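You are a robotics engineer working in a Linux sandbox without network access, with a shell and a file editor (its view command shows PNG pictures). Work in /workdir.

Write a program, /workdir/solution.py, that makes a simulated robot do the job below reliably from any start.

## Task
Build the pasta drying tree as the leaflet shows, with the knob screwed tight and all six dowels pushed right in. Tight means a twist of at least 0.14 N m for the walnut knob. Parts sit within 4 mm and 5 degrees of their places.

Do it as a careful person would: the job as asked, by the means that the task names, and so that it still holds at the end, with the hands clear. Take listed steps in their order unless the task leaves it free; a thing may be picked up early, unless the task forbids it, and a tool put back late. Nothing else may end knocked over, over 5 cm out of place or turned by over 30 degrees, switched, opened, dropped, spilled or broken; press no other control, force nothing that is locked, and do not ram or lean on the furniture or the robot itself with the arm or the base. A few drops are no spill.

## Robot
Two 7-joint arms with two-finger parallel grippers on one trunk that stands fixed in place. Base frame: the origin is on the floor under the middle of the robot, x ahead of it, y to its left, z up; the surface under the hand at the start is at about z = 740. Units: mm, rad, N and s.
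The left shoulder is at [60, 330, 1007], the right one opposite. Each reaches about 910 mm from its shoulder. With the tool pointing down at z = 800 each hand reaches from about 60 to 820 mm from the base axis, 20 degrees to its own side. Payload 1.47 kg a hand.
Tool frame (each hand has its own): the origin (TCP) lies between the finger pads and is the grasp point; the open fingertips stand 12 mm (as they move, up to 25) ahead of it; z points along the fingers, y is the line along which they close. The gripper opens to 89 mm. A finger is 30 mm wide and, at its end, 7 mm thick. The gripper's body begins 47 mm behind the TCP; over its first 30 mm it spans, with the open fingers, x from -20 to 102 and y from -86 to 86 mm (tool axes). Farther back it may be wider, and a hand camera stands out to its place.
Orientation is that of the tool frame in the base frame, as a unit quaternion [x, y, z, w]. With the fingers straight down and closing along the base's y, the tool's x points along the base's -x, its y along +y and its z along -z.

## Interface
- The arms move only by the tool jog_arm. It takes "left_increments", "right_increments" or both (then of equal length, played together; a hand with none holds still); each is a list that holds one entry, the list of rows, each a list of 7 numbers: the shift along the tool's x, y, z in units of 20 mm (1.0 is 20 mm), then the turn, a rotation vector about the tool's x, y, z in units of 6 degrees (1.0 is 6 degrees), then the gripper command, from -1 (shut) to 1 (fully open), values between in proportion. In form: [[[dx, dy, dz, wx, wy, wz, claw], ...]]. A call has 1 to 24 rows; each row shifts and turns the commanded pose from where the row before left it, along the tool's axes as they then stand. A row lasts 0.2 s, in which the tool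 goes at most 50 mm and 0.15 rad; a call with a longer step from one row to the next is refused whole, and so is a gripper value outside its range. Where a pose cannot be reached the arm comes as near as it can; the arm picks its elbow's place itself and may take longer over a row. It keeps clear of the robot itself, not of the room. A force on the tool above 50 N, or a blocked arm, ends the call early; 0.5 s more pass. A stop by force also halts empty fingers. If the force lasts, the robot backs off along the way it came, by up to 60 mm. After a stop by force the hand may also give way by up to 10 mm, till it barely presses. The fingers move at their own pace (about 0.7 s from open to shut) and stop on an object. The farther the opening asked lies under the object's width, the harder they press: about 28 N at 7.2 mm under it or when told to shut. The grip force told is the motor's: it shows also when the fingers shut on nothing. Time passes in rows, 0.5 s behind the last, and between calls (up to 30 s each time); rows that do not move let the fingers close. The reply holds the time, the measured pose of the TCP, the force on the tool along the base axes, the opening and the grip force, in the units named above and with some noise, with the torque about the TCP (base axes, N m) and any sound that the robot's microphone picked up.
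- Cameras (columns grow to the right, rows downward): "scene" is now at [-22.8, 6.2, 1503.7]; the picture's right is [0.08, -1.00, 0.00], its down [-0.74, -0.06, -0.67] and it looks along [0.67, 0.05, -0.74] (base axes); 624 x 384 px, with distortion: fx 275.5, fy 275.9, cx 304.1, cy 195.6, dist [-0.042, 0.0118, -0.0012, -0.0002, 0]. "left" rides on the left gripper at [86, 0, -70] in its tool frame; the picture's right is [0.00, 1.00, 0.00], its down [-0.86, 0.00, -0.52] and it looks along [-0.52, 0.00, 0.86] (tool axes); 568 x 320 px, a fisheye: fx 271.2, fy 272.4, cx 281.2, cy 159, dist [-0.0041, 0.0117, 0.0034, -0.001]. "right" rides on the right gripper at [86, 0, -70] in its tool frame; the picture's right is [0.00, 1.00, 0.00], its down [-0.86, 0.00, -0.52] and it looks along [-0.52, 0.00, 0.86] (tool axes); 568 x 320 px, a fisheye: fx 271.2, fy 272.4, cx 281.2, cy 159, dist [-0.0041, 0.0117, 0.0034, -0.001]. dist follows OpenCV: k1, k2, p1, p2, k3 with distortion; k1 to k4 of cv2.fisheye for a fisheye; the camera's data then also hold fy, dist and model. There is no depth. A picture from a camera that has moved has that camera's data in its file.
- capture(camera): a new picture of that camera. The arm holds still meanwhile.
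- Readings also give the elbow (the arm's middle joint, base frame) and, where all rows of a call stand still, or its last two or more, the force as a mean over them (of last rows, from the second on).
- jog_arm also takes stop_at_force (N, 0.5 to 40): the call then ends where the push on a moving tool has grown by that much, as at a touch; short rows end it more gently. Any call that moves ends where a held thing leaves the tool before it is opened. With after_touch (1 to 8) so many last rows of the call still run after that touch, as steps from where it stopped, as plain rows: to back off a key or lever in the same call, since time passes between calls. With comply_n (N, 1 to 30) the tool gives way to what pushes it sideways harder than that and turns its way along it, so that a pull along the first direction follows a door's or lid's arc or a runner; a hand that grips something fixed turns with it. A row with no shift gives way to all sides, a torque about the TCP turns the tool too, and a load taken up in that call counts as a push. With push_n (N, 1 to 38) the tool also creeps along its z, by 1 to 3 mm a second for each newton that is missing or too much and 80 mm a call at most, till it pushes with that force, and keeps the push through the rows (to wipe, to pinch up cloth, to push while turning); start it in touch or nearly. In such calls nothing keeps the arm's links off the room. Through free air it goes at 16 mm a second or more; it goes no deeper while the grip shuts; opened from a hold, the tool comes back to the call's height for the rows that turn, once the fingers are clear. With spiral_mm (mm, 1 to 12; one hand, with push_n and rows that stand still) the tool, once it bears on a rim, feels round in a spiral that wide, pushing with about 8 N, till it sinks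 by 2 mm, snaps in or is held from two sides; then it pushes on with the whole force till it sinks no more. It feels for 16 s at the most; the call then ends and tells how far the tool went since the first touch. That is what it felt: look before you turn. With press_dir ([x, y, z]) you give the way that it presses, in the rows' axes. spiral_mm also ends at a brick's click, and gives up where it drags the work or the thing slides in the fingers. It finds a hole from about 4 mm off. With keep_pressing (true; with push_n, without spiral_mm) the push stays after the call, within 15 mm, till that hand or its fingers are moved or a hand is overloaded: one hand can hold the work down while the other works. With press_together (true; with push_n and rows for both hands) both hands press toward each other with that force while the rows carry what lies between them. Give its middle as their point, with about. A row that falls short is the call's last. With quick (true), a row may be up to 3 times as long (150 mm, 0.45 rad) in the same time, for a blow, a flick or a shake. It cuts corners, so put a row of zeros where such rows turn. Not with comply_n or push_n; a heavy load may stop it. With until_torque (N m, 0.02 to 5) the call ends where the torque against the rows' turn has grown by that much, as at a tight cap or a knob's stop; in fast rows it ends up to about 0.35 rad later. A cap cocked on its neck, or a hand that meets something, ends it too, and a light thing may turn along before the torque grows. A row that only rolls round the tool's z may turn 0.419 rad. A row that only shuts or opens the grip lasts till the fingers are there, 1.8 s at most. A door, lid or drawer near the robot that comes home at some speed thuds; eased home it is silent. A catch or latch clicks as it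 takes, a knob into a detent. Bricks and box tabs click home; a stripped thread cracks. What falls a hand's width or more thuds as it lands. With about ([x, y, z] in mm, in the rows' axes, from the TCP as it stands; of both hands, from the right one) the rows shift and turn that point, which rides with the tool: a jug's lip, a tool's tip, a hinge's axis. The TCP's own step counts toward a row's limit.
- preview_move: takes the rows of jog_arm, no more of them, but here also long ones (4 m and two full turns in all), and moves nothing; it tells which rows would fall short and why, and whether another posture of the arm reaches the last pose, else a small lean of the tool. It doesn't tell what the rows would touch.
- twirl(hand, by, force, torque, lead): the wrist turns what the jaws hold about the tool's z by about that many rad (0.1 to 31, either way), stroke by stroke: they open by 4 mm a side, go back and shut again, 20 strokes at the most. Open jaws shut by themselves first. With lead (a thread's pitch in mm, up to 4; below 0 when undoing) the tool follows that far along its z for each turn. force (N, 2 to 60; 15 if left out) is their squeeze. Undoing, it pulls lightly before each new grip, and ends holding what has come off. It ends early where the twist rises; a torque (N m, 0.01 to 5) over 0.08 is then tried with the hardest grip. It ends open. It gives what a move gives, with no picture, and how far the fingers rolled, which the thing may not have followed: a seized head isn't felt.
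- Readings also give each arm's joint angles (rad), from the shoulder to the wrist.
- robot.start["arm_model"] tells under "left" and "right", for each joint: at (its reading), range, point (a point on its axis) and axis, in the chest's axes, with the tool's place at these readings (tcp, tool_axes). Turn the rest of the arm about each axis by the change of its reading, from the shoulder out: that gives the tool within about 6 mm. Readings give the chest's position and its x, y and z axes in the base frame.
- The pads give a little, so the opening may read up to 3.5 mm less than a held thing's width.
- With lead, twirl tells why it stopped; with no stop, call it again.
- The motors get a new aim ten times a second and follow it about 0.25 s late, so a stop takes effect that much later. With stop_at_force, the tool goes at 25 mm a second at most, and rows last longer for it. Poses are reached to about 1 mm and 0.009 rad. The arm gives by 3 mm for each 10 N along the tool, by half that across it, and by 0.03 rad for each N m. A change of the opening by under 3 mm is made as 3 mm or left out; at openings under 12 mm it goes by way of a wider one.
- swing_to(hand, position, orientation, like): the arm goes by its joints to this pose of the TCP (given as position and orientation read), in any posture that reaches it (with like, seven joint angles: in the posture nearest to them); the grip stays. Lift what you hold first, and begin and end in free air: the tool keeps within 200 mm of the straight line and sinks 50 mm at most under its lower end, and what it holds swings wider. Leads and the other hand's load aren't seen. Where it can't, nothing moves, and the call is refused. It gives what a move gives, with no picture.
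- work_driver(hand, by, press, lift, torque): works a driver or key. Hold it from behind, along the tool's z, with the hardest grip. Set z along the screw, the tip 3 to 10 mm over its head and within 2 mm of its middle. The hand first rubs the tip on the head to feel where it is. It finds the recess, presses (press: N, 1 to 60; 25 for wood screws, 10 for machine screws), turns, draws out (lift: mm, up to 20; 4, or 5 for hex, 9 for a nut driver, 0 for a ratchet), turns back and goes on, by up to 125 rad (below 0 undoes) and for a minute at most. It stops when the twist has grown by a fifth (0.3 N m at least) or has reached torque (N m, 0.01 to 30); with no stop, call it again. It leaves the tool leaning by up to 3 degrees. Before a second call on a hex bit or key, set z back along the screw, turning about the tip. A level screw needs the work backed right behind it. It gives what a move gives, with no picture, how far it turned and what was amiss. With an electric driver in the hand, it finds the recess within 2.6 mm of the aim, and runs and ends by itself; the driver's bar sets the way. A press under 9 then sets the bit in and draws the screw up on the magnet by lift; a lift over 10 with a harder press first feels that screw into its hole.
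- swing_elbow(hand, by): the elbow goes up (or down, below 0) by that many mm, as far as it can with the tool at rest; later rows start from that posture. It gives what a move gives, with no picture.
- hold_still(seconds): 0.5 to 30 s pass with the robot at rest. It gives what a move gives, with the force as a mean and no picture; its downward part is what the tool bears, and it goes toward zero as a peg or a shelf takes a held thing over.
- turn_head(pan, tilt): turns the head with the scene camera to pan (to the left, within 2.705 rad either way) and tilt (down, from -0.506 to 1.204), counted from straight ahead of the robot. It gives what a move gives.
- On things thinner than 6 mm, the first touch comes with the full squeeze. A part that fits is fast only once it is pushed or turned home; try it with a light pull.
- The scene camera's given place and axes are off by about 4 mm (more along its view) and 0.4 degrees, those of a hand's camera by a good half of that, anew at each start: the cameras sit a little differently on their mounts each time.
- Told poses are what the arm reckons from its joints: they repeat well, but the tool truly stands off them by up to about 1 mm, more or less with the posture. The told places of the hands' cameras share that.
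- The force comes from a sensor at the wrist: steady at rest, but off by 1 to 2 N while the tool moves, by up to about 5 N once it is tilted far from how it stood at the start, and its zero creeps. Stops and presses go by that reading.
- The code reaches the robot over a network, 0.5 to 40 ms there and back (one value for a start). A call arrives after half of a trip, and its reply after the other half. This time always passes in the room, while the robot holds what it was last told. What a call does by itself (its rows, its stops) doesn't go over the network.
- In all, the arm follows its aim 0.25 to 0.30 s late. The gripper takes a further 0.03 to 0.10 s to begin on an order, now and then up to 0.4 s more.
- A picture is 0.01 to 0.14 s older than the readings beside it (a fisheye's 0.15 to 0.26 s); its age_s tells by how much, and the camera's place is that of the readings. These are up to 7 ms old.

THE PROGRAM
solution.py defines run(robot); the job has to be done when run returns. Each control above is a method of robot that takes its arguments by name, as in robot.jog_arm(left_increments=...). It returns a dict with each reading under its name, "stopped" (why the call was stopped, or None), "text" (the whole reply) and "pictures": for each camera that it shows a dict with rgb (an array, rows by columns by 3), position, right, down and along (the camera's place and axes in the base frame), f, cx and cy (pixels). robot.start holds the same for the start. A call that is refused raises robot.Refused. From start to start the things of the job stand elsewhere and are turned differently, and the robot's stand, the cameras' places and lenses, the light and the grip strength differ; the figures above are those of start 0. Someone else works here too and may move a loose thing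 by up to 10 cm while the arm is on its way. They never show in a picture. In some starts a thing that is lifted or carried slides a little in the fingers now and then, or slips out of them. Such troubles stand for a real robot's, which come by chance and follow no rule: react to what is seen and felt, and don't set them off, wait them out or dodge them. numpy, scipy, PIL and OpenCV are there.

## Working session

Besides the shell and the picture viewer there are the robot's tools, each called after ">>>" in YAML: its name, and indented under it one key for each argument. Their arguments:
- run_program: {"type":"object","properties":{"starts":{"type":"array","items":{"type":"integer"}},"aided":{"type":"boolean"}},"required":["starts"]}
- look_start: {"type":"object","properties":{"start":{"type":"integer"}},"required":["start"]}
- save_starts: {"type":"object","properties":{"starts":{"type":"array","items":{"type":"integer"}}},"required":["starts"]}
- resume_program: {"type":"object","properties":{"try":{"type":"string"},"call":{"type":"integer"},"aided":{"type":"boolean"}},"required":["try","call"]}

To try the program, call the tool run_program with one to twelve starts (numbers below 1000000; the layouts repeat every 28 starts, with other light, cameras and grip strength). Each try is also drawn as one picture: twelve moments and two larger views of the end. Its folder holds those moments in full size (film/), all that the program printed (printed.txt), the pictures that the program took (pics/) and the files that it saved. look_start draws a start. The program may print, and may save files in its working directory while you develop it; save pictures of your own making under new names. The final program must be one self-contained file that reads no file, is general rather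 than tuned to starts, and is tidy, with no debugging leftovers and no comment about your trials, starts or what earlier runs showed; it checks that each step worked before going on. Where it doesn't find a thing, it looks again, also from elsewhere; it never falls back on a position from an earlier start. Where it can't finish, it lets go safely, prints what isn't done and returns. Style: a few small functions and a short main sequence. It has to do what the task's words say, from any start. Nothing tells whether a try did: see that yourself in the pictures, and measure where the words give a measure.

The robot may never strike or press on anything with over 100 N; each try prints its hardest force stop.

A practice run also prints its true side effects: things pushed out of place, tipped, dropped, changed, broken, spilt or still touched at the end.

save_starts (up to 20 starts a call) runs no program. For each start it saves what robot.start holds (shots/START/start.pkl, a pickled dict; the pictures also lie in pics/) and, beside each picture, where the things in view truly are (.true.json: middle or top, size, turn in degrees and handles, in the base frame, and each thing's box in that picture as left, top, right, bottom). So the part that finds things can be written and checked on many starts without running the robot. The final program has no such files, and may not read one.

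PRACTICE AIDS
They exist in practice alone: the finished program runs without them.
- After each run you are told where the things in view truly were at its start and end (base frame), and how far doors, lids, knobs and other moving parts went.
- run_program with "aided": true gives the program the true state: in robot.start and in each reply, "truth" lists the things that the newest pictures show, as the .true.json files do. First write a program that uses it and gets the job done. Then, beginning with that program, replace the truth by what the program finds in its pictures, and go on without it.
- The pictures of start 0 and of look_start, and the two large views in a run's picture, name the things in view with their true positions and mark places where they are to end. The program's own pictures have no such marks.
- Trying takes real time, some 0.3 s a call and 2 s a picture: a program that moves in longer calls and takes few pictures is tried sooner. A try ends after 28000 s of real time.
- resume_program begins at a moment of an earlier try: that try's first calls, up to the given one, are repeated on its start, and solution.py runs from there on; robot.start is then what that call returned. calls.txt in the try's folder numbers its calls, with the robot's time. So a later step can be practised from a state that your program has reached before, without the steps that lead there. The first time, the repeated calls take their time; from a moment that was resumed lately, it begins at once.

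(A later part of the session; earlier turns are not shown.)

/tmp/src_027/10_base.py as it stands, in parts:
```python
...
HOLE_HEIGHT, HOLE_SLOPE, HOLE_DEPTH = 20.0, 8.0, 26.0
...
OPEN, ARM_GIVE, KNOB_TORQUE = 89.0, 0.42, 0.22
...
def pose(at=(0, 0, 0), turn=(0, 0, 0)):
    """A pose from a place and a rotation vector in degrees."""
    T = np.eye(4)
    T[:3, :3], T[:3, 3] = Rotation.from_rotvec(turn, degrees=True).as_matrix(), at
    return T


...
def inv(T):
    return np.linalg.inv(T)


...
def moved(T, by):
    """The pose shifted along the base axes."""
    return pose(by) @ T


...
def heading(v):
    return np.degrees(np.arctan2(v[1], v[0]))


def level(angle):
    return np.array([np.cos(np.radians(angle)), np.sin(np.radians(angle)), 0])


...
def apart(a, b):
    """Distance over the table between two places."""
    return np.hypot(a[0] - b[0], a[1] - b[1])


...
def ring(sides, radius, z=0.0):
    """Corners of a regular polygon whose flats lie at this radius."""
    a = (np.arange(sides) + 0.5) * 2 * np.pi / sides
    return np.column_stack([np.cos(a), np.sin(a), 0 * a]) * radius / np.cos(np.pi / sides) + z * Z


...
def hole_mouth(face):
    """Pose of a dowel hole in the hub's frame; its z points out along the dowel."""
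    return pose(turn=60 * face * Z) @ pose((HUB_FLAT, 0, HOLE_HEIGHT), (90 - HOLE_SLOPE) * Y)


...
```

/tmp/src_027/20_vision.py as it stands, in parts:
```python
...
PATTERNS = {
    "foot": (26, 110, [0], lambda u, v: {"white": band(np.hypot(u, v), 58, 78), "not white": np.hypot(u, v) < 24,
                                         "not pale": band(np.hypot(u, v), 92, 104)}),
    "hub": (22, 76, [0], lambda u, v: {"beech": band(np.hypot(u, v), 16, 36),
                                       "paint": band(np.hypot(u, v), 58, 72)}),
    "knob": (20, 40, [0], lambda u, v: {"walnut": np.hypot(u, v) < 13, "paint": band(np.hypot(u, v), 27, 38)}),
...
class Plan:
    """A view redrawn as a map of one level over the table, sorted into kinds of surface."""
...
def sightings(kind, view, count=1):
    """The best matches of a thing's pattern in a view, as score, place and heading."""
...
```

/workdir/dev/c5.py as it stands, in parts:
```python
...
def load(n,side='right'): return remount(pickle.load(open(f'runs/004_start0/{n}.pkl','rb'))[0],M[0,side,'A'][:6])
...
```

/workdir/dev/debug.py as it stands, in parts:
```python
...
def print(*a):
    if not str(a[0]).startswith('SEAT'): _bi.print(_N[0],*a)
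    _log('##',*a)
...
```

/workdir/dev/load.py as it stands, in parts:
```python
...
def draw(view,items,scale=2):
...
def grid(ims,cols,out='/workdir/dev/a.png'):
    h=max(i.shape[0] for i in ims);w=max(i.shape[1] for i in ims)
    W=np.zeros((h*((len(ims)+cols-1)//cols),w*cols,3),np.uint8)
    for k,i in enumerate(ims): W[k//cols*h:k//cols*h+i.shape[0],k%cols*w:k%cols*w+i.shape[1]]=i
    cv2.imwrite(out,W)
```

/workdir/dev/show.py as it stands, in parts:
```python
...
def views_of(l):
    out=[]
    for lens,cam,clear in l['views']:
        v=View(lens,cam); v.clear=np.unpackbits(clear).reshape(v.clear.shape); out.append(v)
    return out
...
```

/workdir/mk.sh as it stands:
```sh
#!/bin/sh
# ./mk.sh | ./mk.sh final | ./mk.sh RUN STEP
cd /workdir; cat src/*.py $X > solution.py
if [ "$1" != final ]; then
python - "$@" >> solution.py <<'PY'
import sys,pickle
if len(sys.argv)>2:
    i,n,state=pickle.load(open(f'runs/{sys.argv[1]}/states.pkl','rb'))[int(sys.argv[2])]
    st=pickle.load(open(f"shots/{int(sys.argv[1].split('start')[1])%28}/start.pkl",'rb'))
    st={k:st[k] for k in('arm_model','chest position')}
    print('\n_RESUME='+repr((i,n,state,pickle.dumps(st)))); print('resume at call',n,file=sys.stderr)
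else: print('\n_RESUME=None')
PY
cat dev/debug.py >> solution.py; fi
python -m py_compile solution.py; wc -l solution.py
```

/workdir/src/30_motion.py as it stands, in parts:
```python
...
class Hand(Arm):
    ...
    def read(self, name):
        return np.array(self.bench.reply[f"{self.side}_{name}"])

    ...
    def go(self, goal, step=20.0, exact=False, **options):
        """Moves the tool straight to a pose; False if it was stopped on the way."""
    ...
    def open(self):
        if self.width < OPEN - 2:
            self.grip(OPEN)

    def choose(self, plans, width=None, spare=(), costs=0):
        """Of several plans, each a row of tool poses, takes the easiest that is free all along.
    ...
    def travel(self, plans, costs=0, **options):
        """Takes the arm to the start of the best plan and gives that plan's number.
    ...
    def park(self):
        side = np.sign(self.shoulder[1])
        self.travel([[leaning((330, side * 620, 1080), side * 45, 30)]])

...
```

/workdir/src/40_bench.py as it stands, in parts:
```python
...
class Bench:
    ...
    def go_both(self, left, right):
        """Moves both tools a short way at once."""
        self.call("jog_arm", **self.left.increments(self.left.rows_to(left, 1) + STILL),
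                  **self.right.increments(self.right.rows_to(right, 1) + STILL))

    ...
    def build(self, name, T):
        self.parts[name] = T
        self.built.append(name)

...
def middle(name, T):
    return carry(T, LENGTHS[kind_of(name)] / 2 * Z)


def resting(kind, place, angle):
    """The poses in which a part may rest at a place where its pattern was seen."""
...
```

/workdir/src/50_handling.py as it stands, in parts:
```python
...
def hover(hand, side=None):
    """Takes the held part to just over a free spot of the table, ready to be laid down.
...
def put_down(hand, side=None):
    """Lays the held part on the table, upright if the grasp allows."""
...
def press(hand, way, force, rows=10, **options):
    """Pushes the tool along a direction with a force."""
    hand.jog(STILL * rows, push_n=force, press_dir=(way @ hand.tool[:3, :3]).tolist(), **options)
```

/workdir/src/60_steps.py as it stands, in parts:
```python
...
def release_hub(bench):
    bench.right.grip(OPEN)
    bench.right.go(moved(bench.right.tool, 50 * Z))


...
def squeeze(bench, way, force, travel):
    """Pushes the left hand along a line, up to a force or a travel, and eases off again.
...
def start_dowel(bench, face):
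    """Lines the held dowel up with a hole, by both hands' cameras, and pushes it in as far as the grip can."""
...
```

```bash
cd /workdir; cat dev/show.py; cat > dev/t23.py <<'EOF'
exec(open('/workdir/dev/show.py').read().split("if __name__")[0])
ims=[]
for run,idx,name in (('030_start174',131,'dowel'),('030_start187',29,'hub'),('030_start187',43,'hub')):
    L=pickle.load(open(f'/workdir/runs/{run}/fits.pkl','rb')); l=L[idx]; v=views_of(l)[0]
    print(run,[(round(s,2),p,a) for s,p,a in sightings(name,v,3)])
    ims.append(draw(v,[(name,l['T0'])],1))
    P=Plan(v,PATTERNS[name][0]); k=P.kinds
    im=np.zeros((*P.seen.shape,3),np.uint8); im[k['paint']]=(0,120,0); im[k['pale']]=(255,255,255); im[k['beech']]=(0,140,255); im[k['walnut']]=(0,0,140); im[~P.seen]=(90,40,40)
    ims.append(im[::-1,::-1].copy())
grid(ims,2)
EOF
python dev/t23.py
```

```text
exec(open('/workdir/dev/load.py').read())
def views_of(l):
    out=[]
    for lens,cam,clear in l['views']:
        v=View(lens,cam); v.clear=np.unpackbits(clear).reshape(v.clear.shape); out.append(v)
    return out
if __name__=='__main__':
    L=pickle.load(open(f'/workdir/runs/{sys.argv[1]}/fits.pkl','rb')); ims=[]
    for i in map(int,sys.argv[3:]):
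        for v in views_of(L[i]):
            im=draw(v,[(kind_of(L[i]['name']),L[i]['T'])],float(sys.argv[2]))
            cv2.putText(im,f"{i} {L[i]['where'][:40]} {L[i]['share']:.2f}",(8,18),0,0.5,(0,255,255)); ims.append(im)
    grid(ims,max(1,int(3.2/float(sys.argv[2]))))
030_start174 [(np.float64(1.0), array([642.5, 267.5, 740. ]), np.float64(80.0)), (np.float64(0.94), array([837.5, 417.5, 740. ]), np.float64(94.0)), (np.float64(0.93), array([480. , 302.5, 740. ]), np.float64(80.0))]
030_start187 [(np.float64(0.29), array([ 762.5, -500. ,  740. ]), np.float64(0.0)), (np.float64(0.28), array([ 547.5, -492.5,  740. ]), np.float64(0.0)), (np.float64(0.26), array([ 667.5, -445. ,  740. ]), np.float64(0.0))]
030_start187 [(np.float64(0.29), array([ 642.5, -307.5,  740. ]), np.float64(0.0)), (np.float64(0.29), array([ 537.5, -487.5,  740. ]), np.float64(0.0)), (np.float64(0.24), array([ 852.5, -555. ,  740. ]), np.float64(0.0))]
```

View /workdir/dev/a.png

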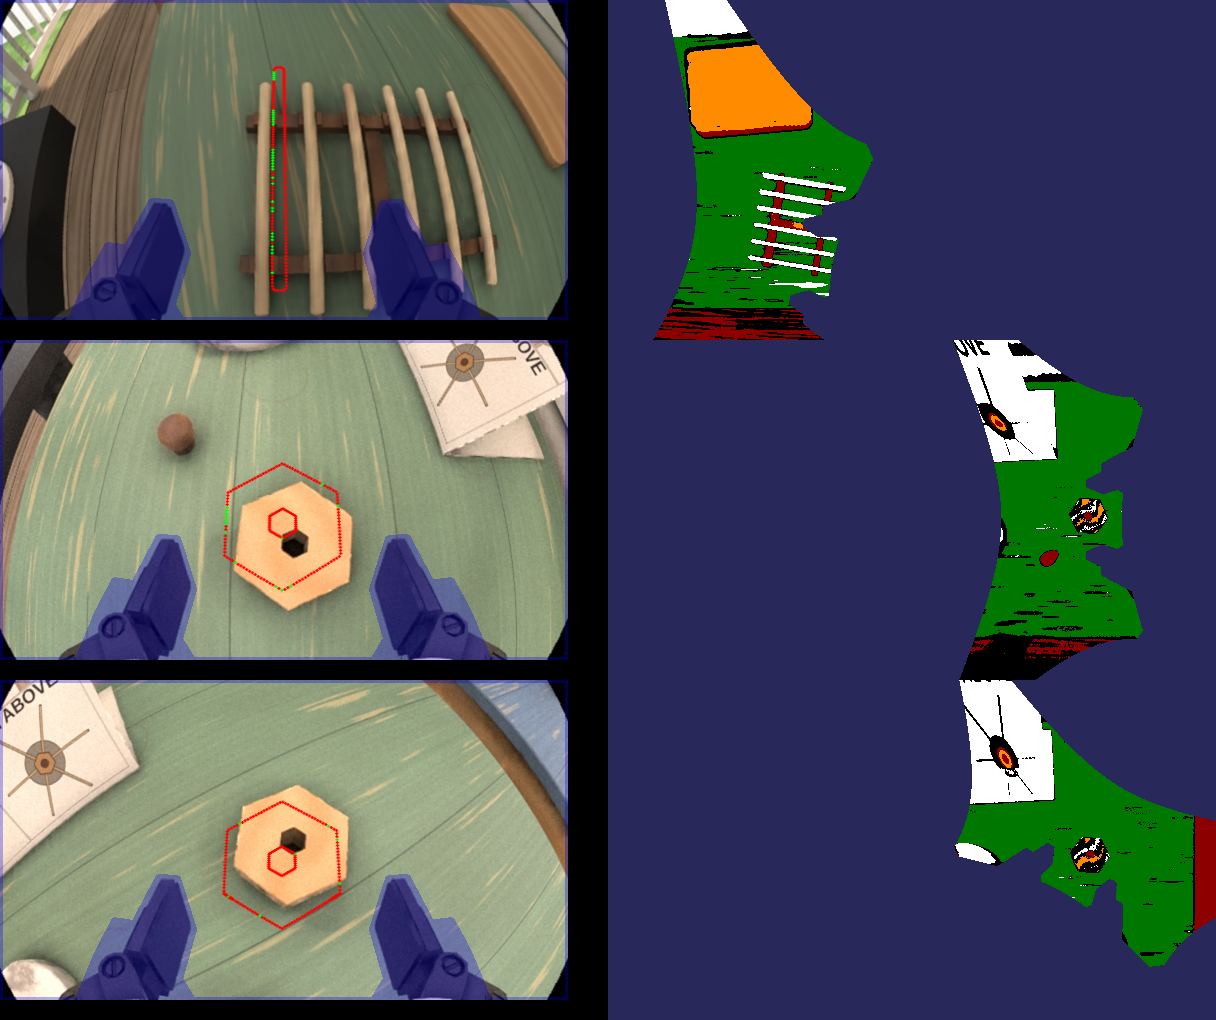

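```bash
cd /workdir; grep -h "SEAT seen" runs/0[23]*/log.txt | awk '{print $NF}' | sort -n | head -20 | tr '\n' ' '; echo; python - <<'EOF'
import sys; sys.path.insert(0,'dev'); from ed import sub
sub('20','''        beech = (red - blue > 0.55) & (red > 0.25) & (light > -0.45)
''','''        glare = rgb[..., 0] > np.log(235)
        beech = (red - blue > 0.55 - 0.2 * glare) & (red > 0.25) & (light > -0.45)
''')
sub('20','''def sightings(kind, view, count=1):
    """The best matches of a thing's pattern in a view, as score, place and heading."""
''','''def sightings(kind, view, count=1, near=None):
    """The best matches of a thing's pattern in a view, as score, place and heading."""
''')
sub('20','''    found = []
    for _ in range(count):
''','''    if near is not None:
        best *= np.maximum(0, 1 - (np.linalg.norm((plan.GRID - near)[..., :2], axis=2) / 200) ** 2)
    found = []
    for _ in range(count):
''')
sub('40','''        believed = self.parts[name]
        yield believed
        if name in self.built[1:]:
            for (radius, count), turn in product(((0, 1), (10, 5), (24, 10)), (20, -20, 0)):
                yield from (believed @ pose(radius * level(360 * k / count), turn * Z) for k in range(count))
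            return
        for _, place, angle in sightings(name, view, 2):
            if apart(place, middle(name, believed)) < 160:
                standing = name == "foot" and "post" in self.built
                yield from [moved(believed, place - believed[:3, 3])] if standing else resting(name, place, angle)
''','''        believed = self.parts[name]
        yield believed
        if name not in self.built[1:]:
            for _, place, angle in sightings(name, view, 2, near=middle(name, believed)):
                standing = name == "foot" and "post" in self.built
                yield from [moved(believed, place - believed[:3, 3])] if standing else resting(name, place, angle)
        for (radius, count), turn in product(((0, 1), (10, 5), (24, 10)), (0, 20, -20) if name == "hub" else [0]):
            for k in range(count):
                yield moved(believed @ pose(turn=turn * Z), radius * level(360 * k / count))
''')
sub('40','''            if fits[-1][0] > 0.85:
''','''            if max(score for score, _, _ in fits) > max(0.9 - 0.005 * len(fits), 0.75):
''')
sub('40','''        names = ["dowel"] * ("dowel" in self.parts) if "knob" in self.built else ["rest", "post", "hub", "knob"]
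        names = ["foot"] + [name for name in names if name not in (*self.built, self.left.load, self.right.load)]
        for hand in self.hands:
            hover(hand) if hand.load else hand.park()
''','''        for hand in self.hands:
            if hand.load and self.setbacks > 1:
                put_down(hand)
            hover(hand) if hand.load else hand.park()
        names = ["dowel"] * ("dowel" in self.parts) if "knob" in self.built else ["rest", "post", "hub", "knob"]
        names = ["foot"] + [name for name in names if name not in (*self.built, self.left.load, self.right.load)]
''')
sub('30','''        for attempt in range(5):
            whims = (attempt + self.bench.setbacks) / 2 * self.bench.dice.random(len(plans))
            choice = self.choose(plans, costs=costs + whims, **options)
''','''        costs = costs + min(self.bench.setbacks, 3) / 2 * self.bench.dice.random(len(plans))
        for attempt in range(6):
            choice = self.choose(plans, costs=costs, **options)
''')
sub('30','''                    return choice[0]
        raise''','''                    return choice[0]
            costs += [0.8 * (np.linalg.norm(plan[0] - plans[choice[0]][0]) < 60) for plan in plans]
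        raise''')
sub('60','''        start_dowel(bench, face)
        del bench.parts["dowel"]
        bench.build(name, bench.parts["hub"] @ hole_mouth(face) @ pose(-HOLE_DEPTH * Z))
        release_hub(bench)
''','''        try:
            start_dowel(bench, face)
        finally:
            if not bench.left.load:
                del bench.parts["dowel"]
                bench.build(name, bench.parts["hub"] @ hole_mouth(face) @ pose(-HOLE_DEPTH * Z))
        release_hub(bench)
''')
sub('60','''    for bench.setbacks in range(6):''','''    for bench.setbacks in range(10):''')
sub('60','''    """Pushes the left hand along a line, up to a force or a travel, and eases off again.
''','''    """Pushes the left hand along a line and eases off again; True if it met the force within the travel.
''')
sub('60','''    for aim in (force, 0):
        for _ in range(30):
            gone = (left.tool - start)[:3, 3] @ way
            more = aim - (zero - left.read("wrist_force")) @ way
            print("SEAT", round(gone, 1), round(aim - more, 1), (left.read("wrist_force") - zero + (aim - more) * way), (right.tool - steady)[:3, 3], right.width)
            if np.sign(aim - 1) * more < 2 or (aim and gone > travel):
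                break
            give = ARM_GIVE * np.clip(more, -20, 8) * way
            bench.go_both(moved(start, gone * way + give), moved(steady, -give))
    bench.go_both(moved(left.tool, (steady - right.tool)[:3, 3]), steady)
''','''    pushes = []
    for aim in (force, 0):
        for _ in range(30):
            gone = (left.tool - start)[:3, 3] @ way
            pushes.append((zero - left.read("wrist_force")) @ way)
            print("SEAT", round(gone, 1), round(pushes[-1], 1), (left.read("wrist_force") - zero + pushes[-1] * way), (right.tool - steady)[:3, 3], right.width)
            if np.sign(aim - 1) * (aim - pushes[-1]) < 2 or (aim and gone > travel):
                break
            give = ARM_GIVE * np.clip(aim - pushes[-1], -20, 8) * way
            bench.go_both(moved(start, gone * way + give), moved(steady, -give))
    bench.go_both(moved(left.tool, (steady - right.tool)[:3, 3]), steady)
    return max(pushes) > force - 2
''')
sub('60','''        squeeze(bench, end[:3, 2], 38 + 2 * attempt, 35)
''','''        firm = squeeze(bench, end[:3, 2], 38 + 2 * attempt, 35)
''')
sub('60','''        if -(inv(mouth) @ dowel)[2, 3] > HOLE_DEPTH - 2 - attempt / 2:''','''        if firm and -(inv(mouth) @ dowel)[2, 3] > HOLE_DEPTH - 2 - attempt / 2:''')
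EOF
python dev/t23.py
for r in 173:120:140 173:215:235 171:95:200 180:105:120; do IFS=: read s a b <<< "$r"; echo == $s; C=200 dev/lt 030_start$s $a $b | grep "truth\|##\|STOP\|press\|FIT.*check_load" | awk '/FIT/{k=$1; n[k]++; if(n[k]>2) next} {print}' ; done
```

```text
0.32 0.46 0.68 0.7 0.71 0.73 0.77 0.77 0.77 0.77 0.78 0.78 0.79 0.8 0.8 0.81 0.81 0.81 0.83 0.83 
030_start174 [(np.float64(1.0), array([642.5, 267.5, 740. ]), np.float64(80.0)), (np.float64(0.94), array([837.5, 417.5, 740. ]), np.float64(94.0)), (np.float64(0.93), array([480. , 302.5, 740. ]), np.float64(80.0))]
030_start187 [(np.float64(0.94), array([ 660. , -437.5,  740. ]), np.float64(0.0)), (np.float64(0.29), array([ 762.5, -500. ,  740. ]), np.float64(0.0)), (np.float64(0.28), array([ 547.5, -492.5,  740. ]), np.float64(0.0))]
030_start187 [(np.float64(0.99), array([ 665. , -442.5,  740. ]), np.float64(0.0)), (np.float64(0.29), array([ 642.5, -307.5,  740. ]), np.float64(0.0)), (np.float64(0.29), array([ 537.5, -487.5,  740. ]), np.float64(0.0))]
== 173
122    truth left foot [673, -29, 772] 128/0; post [673, -29, 922] 68/0; hub [673, -29, 1052] -53/0; knob [560, -471, 789] 62/0
130    truth left foot [563, -184, 772] 109/0; post [563, -183, 922] 49/0; hub [562, -183, 1052] -71/0; knob [560, -471, 789] 62/0
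134 t217/1.6 swing_to l swing<travel<park<set_knob<screw_knob  [ 604.9  430.2 1040.7] F [-2.1  9.2  3.9] M [-0.63, 0.11, -0.61] w 88.8 STOP stopped (right hand): the held thing left the tool; the comm
134 ## Setback: the knob has slipped out of the fingers
== 173
219    truth right foot [563, -184, 772] 109/0; post [563, -183, 922] 49/0; hub [562, -183, 1052] -71/0; knob [629, -480, 758] -11/0
223    truth right foot [563, -184, 772] 109/0; post [563, -183, 922] 49/0; hub [562, -183, 1052] -71/0; knob [629, -480, 758] -11/0
226    truth right foot [563, -184, 772] 109/0; post [563, -183, 922] 49/0; hub [562, -183, 1052] -71/0; knob [628, -479, 829] -11/0
226    FIT 159 knob check_load<pick_up<take<set_knob<screw_knob share 0.98 mid [ 628.  -478.4  828.9] moved [ 0.4 -0.2  0.1] [-0.1  1.   0. ]
226    FIT 160 knob check_load<pick_up<take<set_knob<screw_knob share 0.99 mid [ 628.4 -477.7  827.7] moved [ 1.3 -0.2 -1. ] [-0.   1.4  0. ]
231 t351/1.9 swing_to r swing<travel<hold_over<set_knob<screw_knob  [ 663.3 -342.2  989.4] F [-0.4 -0.1  0.4] M [0.02, -0.05, -0.01] w 0.0 STOP stopped (right hand): the held thing left the tool; the 
231 ## Setback: the knob has slipped out of the fingers
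== 171
97    truth right foot [626, -81, 772] 169/0; post [626, -81, 922] -71/0; hub [626, -81, 1052] -71/0; knob [695, -418, 758] -162/0
100    truth right foot [626, -81, 772] 169/0; post [626, -81, 922] -71/0; hub [626, -81, 1052] -71/0; knob [695, -417, 828] -162/0
100    FIT 22 knob check_load<pick_up<take<set_knob<screw_knob share 0.97 mid [ 694.6 -417.1  827. ] moved [ 0.8 -0.2 -1.4] [-0.1  0.5 -0. ]
100    FIT 23 knob check_load<pick_up<take<set_knob<screw_knob share 1.00 mid [ 694.7 -417.2  826.8] moved [ 0.6 -0.2 -1.6] [-0.1  0.2 -0. ]
103 ## Setback: the knob has slipped out of the fingers
104 t161/0.7 jog_arm l grip<let_go<free_hands  [ 329.9  620.2 1079.8] F [-0.2  0.3  0.1] M [-0.02, -0.04, -0.03] w 88.8 STOP stopped in row 1 (right hand): the held thing left the tool; the commanded 
115    truth scene foot [626, -81, 772] 169/0; post [626, -81, 922] -71/0; hub [626, -81, 1052] -71/0; knob [560, -383, 756] -158/71
115 ## SEAT sighting foot 0.92 [622.5 -80.  740. ] 0.0
115 ## SEAT sighting rest 0.98 [640. 175. 740.] 78.0
115 ## SEAT sighting knob 0.94 [ 552.5 -377.5  740. ] 0.0
120    truth right foot [626, -81, 772] 169/0; post [626, -81, 922] -71/0; hub [626, -81, 1052] -71/0; knob [560, -383, 756] -158/71
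128    truth right foot [626, -81, 772] 169/0; post [626, -81, 922] -71/0; hub [626, -81, 1052] -71/0; knob [560, -383, 756] -158/71
132    truth right foot [626, -81, 772] 169/0; post [626, -81, 922] -71/0; hub [626, -81, 1052] -71/0; knob [560, -383, 756] -158/71
135    truth right foot [626, -81, 772] 169/0; post [626, -81, 922] -71/0; hub [626, -81, 1052] -71/0; knob [560, -384, 826] -158/71
135    FIT 68 knob check_load<pick_up<take<set_knob<screw_knob share 0.50 mid [ 560.4 -383.5  826.8] moved [-0.5 -0.5  0.6] [-0.2  0.8  0. ]
135    FIT 69 knob check_load<pick_up<take<set_knob<screw_knob share 0.83 mid [ 560.2 -383.9  827.4] moved [-0.8 -0.7  1.2] [-0.4  1.6  0. ]
153    truth left foot [626, -81, 772] 169/0; post [626, -81, 922] -71/0; hub [626, -81, 1052] -71/0; knob [616, -465, 788] 68/1
159    truth left foot [578, -179, 772] 171/0; post [578, -178, 922] -69/0; hub [578, -178, 1052] -69/0; knob [616, -465, 788] 68/1
174    truth right foot [578, -179, 772] 171/0; post [578, -178, 922] -69/0; hub [578, -178, 1052] -69/0; knob [590, -118, 1133] 12/1
174    FIT 72 knob check_load<hold_over<set_knob<screw_knob share 0.29 mid [ 590.  -117.3 1132.4] moved [ 0.9 -0.2 -0.9] [-0.  -1.1 -0. ]
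174    FIT 73 knob check_load<hold_over<set_knob<screw_knob share 0.86 mid [ 589.7 -118.2 1133.2] moved [ 0.4 -0.1 -0. ] [-0.1  0.7 -0. ]
176    truth right foot [578, -179, 772] 171/0; post [578, -178, 922] -69/0; hub [578, -178, 1052] -69/0; knob [578, -177, 1117] 12/2
176    FIT 75 knob check_load<hold_over<set_knob<screw_knob share 0.08 mid [ 578.1 -177.  1116.4] moved [ 0.7 -0.  -1. ] [ 0.  -0.5 -0. ]
176    FIT 76 knob check_load<hold_over<set_knob<screw_knob share 0.87 mid [ 578.1 -177.6 1117.3] moved [ 0.3 -0.  -0.1] [-0.   0.4 -0. ]
179 t265/4.9 jog_arm r press<set_knob<screw_knob {'push_n': 7, 'press_dir': [0.26, -0.01, 0.97]} [ 576.8 -183.5 1111.8] F [-0.5 -0.4  6. ] M [0.09, -0.05, -0.02] w 33.6  
179 ## SEAT knob [-0.2 -0.1 10. ]
180 t282/36.8 jog_arm r press<set_knob<screw_knob {'push_n': 7, 'press_dir': [0.26, -0.01, 0.97], 'spiral_mm': 3} [ 574.5 -183.3 1111.8] F [ 0.2 -0.6  7.4] M [0.1, -0.04, -0.02] w 33.6  the right tool
180 ## SEAT knob [-0.  -2.2 10. ]
181 ## Setback: the knob does not find the stud
193 t300/2.1 swing_to r swing<travel<hover<survey  [ 633.5 -457.5  850.8] F [ 0.1 -0.4 -0.4] M [0.06, 0.03, -0.01] w 0.0 STOP stopped (right hand): the held thing left the tool; the commanded pose is 
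193 ## Setback: the knob has slipped out of the fingers
== 180
106    truth right foot [580, -97, 772] -84/0; post [580, -97, 922] 96/0; hub [580, -97, 1052] 156/0; knob [649, -524, 758] -122/0
109    truth right foot [580, -97, 772] -84/0; post [580, -97, 922] 96/0; hub [580, -97, 1052] 156/0; knob [649, -524, 758] -122/0
113    truth right foot [580, -97, 772] -84/0; post [580, -97, 922] 96/0; hub [580, -97, 1052] 156/0; knob [649, -524, 758] -122/0
115 t170/3.3 jog_arm r go<pick_up<take<set_knob<screw_knob  [ 648.3 -523.4  843.2] F [-0.1 -0.2  0.1] M [0.01, -0.02, 0.0] w 6.7 STOP stopped in row 8 (right hand): the held thing left the tool; the c
115 ## Setback: the knob has slipped out of the fingers
```

```bash
cd /workdir; C=520 dev/lt 030_start171 174 182 | grep -v "FIT.*check_load"; grep -h "SEAT knob" runs/027*/log.txt runs/030*/log.txt | cut -d'#' -f3 | tr '\n' ' '; grep -n "SEAT knob" runs/027_start147/log.txt
```

```text
174    truth right foot [578, -179, 772] 171/0; post [578, -178, 922] -69/0; hub [578, -178, 1052] -69/0; knob [590, -118, 1133] 12/1
174    FIT 74 hub find<hold_over<set_knob<screw_knob share 0.99 mid [ 577.8 -177.9 1051.7] moved [ 0.3  1.  -0.3] [-0.   0.   0.3]
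175 t260/3.6 jog_arm r go<hold_over<set_knob<screw_knob  [ 577.3 -183.1 1131.2] F [-0.1 -0.2 -0.4] M [0.04, -0.01, 0.0] w 33.6  
176    truth right foot [578, -179, 772] 171/0; post [578, -178, 922] -69/0; hub [578, -178, 1052] -69/0; knob [578, -177, 1117] 12/2
177 t261/2.0 jog_arm r go<hold_over<set_knob<screw_knob  [ 577.2 -183.  1116.5] F [ 0.  -0.1  0. ] M [0.01, -0.01, -0.01] w 33.6  
178 t262/1.6 jog_arm r go<hold_over<set_knob<screw_knob  [ 576.3 -183.2 1115.4] F [-0.3 -0.2 -0.2] M [0.04, -0.03, -0.02] w 33.6  
179 t265/4.9 jog_arm r press<set_knob<screw_knob {'push_n': 7, 'press_dir': [0.26, -0.01, 0.97]} [ 576.8 -183.5 1111.8] F [-0.5 -0.4  6. ] M [0.09, -0.05, -0.02] w 33.6  
179 ## SEAT knob [-0.2 -0.1 10. ]
180 t282/36.8 jog_arm r press<set_knob<screw_knob {'push_n': 7, 'press_dir': [0.26, -0.01, 0.97], 'spiral_mm': 3} [ 574.5 -183.3 1111.8] F [ 0.2 -0.6  7.4] M [0.1, -0.04, -0.02] w 33.6  the right tool went since the first touch: [-2.2, 0.0, 0.0]
180 ## SEAT knob [-0.  -2.2 10. ]
181 t283/4.8 jog_arm r go<set_knob<screw_knob  [ 574.1 -183.4 1136.4] F [-0.1 -0.3 -0.5] M [0.06, -0.01, -0.02] w 33.6  
181 ## Setback: the knob does not find the stud
182 t285/3.7 jog_arm l grip<let_go<free_hands  [ 330.   619.6 1079.6] F [ 0.1 -0.1 -0.1] M [0.04, -0.01, 0.02] w 88.8  
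 SEAT knob [0.7 0.1 5.7]  SEAT knob [ 0.1 -0.2  5.9]  SEAT knob [0.7 0.4 9.3]  SEAT knob [0.9 3.  9.1]  SEAT knob [0.4 0.4 6.1]  SEAT knob [0.8 0.1 6.1]  SEAT knob [ 0.1 -0.6  5.5]  SEAT knob [0.2 0.1 6. ]  SEAT knob [0.4 0.8 5. ]  SEAT knob [-0.2  0.2  6.3]  SEAT knob [ 0.2 -0.4  5.9]  SEAT knob [0.3 0.2 6.2]  SEAT knob [-0.2 -0.1 10. ]  SEAT knob [-0.  -2.2 10. ]  SEAT knob [-0.2  0.5  5. ]  SEAT knob [1.  0.1 5.1]  SEAT knob [-0.   0.   4.6]  SEAT knob [ 0.  -0.1  4.7]  SEAT knob [ 0.4 -0.1  5.4]  SEAT knob [ 0.9 -0.2  6. ]  SEAT knob [-0.   0.2  4.5]  SEAT knob [-0.1 -0.5  5.4]  SEAT knob [ 0.1 -0.3  6.3]  SEAT knob [0.3 0.  5.3]  SEAT knob [0.2 0.2 4.8]  SEAT knob [-0.1 -0.   5.2] 197:103 ## SEAT knob [0.7 0.4 9.3]
199:104 ## SEAT knob [0.9 3.  9.1]
228:124 ## SEAT knob [0.4 0.4 6.1]
```

```bash
cd /workdir; python dev/show.py 030_start171 1.5 73 74 76
```

```text
(no output)
```

View /workdir/dev/a.png

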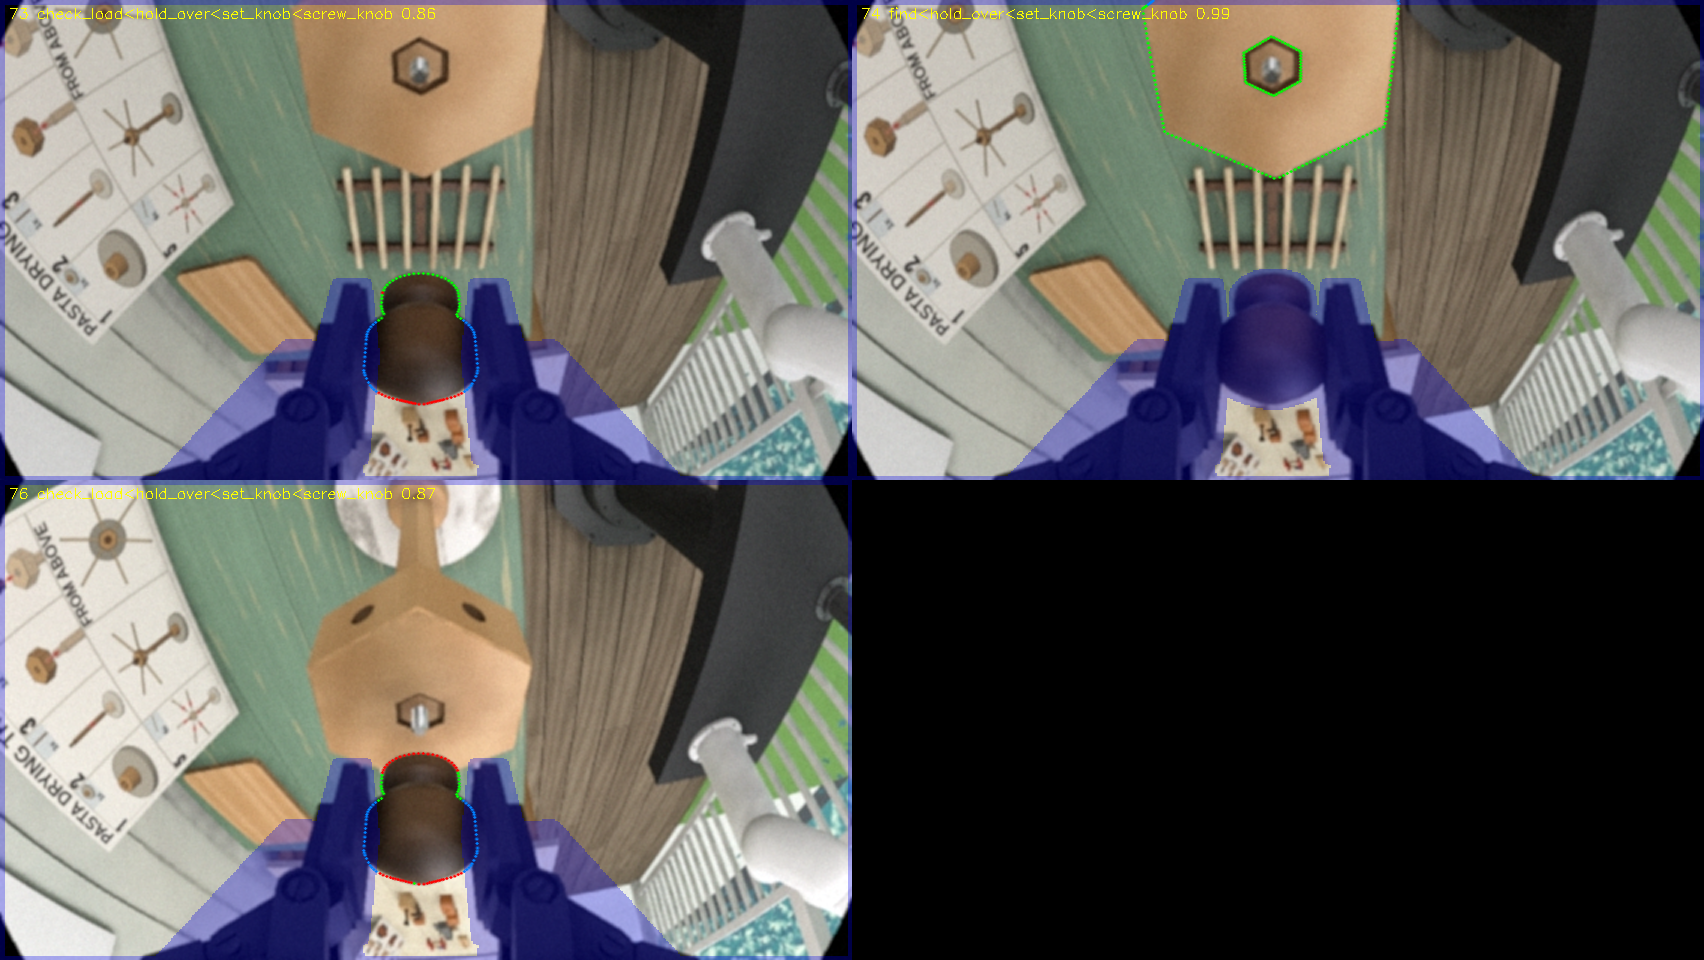

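```bash
cd /workdir; python - <<'EOF'
import sys; sys.path.insert(0,'dev'); from ed import sub
sub('60','''    for feel in ({}, {"spiral_mm": 3}):
        press(hand, -Z, 7, **feel)
''','''    over = hand.tool
    for aside in (0 * Z, *ring(6, 1.3)):
        hand.go(moved(over, aside), exact=True)
        press(hand, -Z, 7)
''')
sub('60','''    if share < 0.4:''','''    if share < 0.45:''')
EOF
./mk.sh
```

```text
1399 solution.py
```

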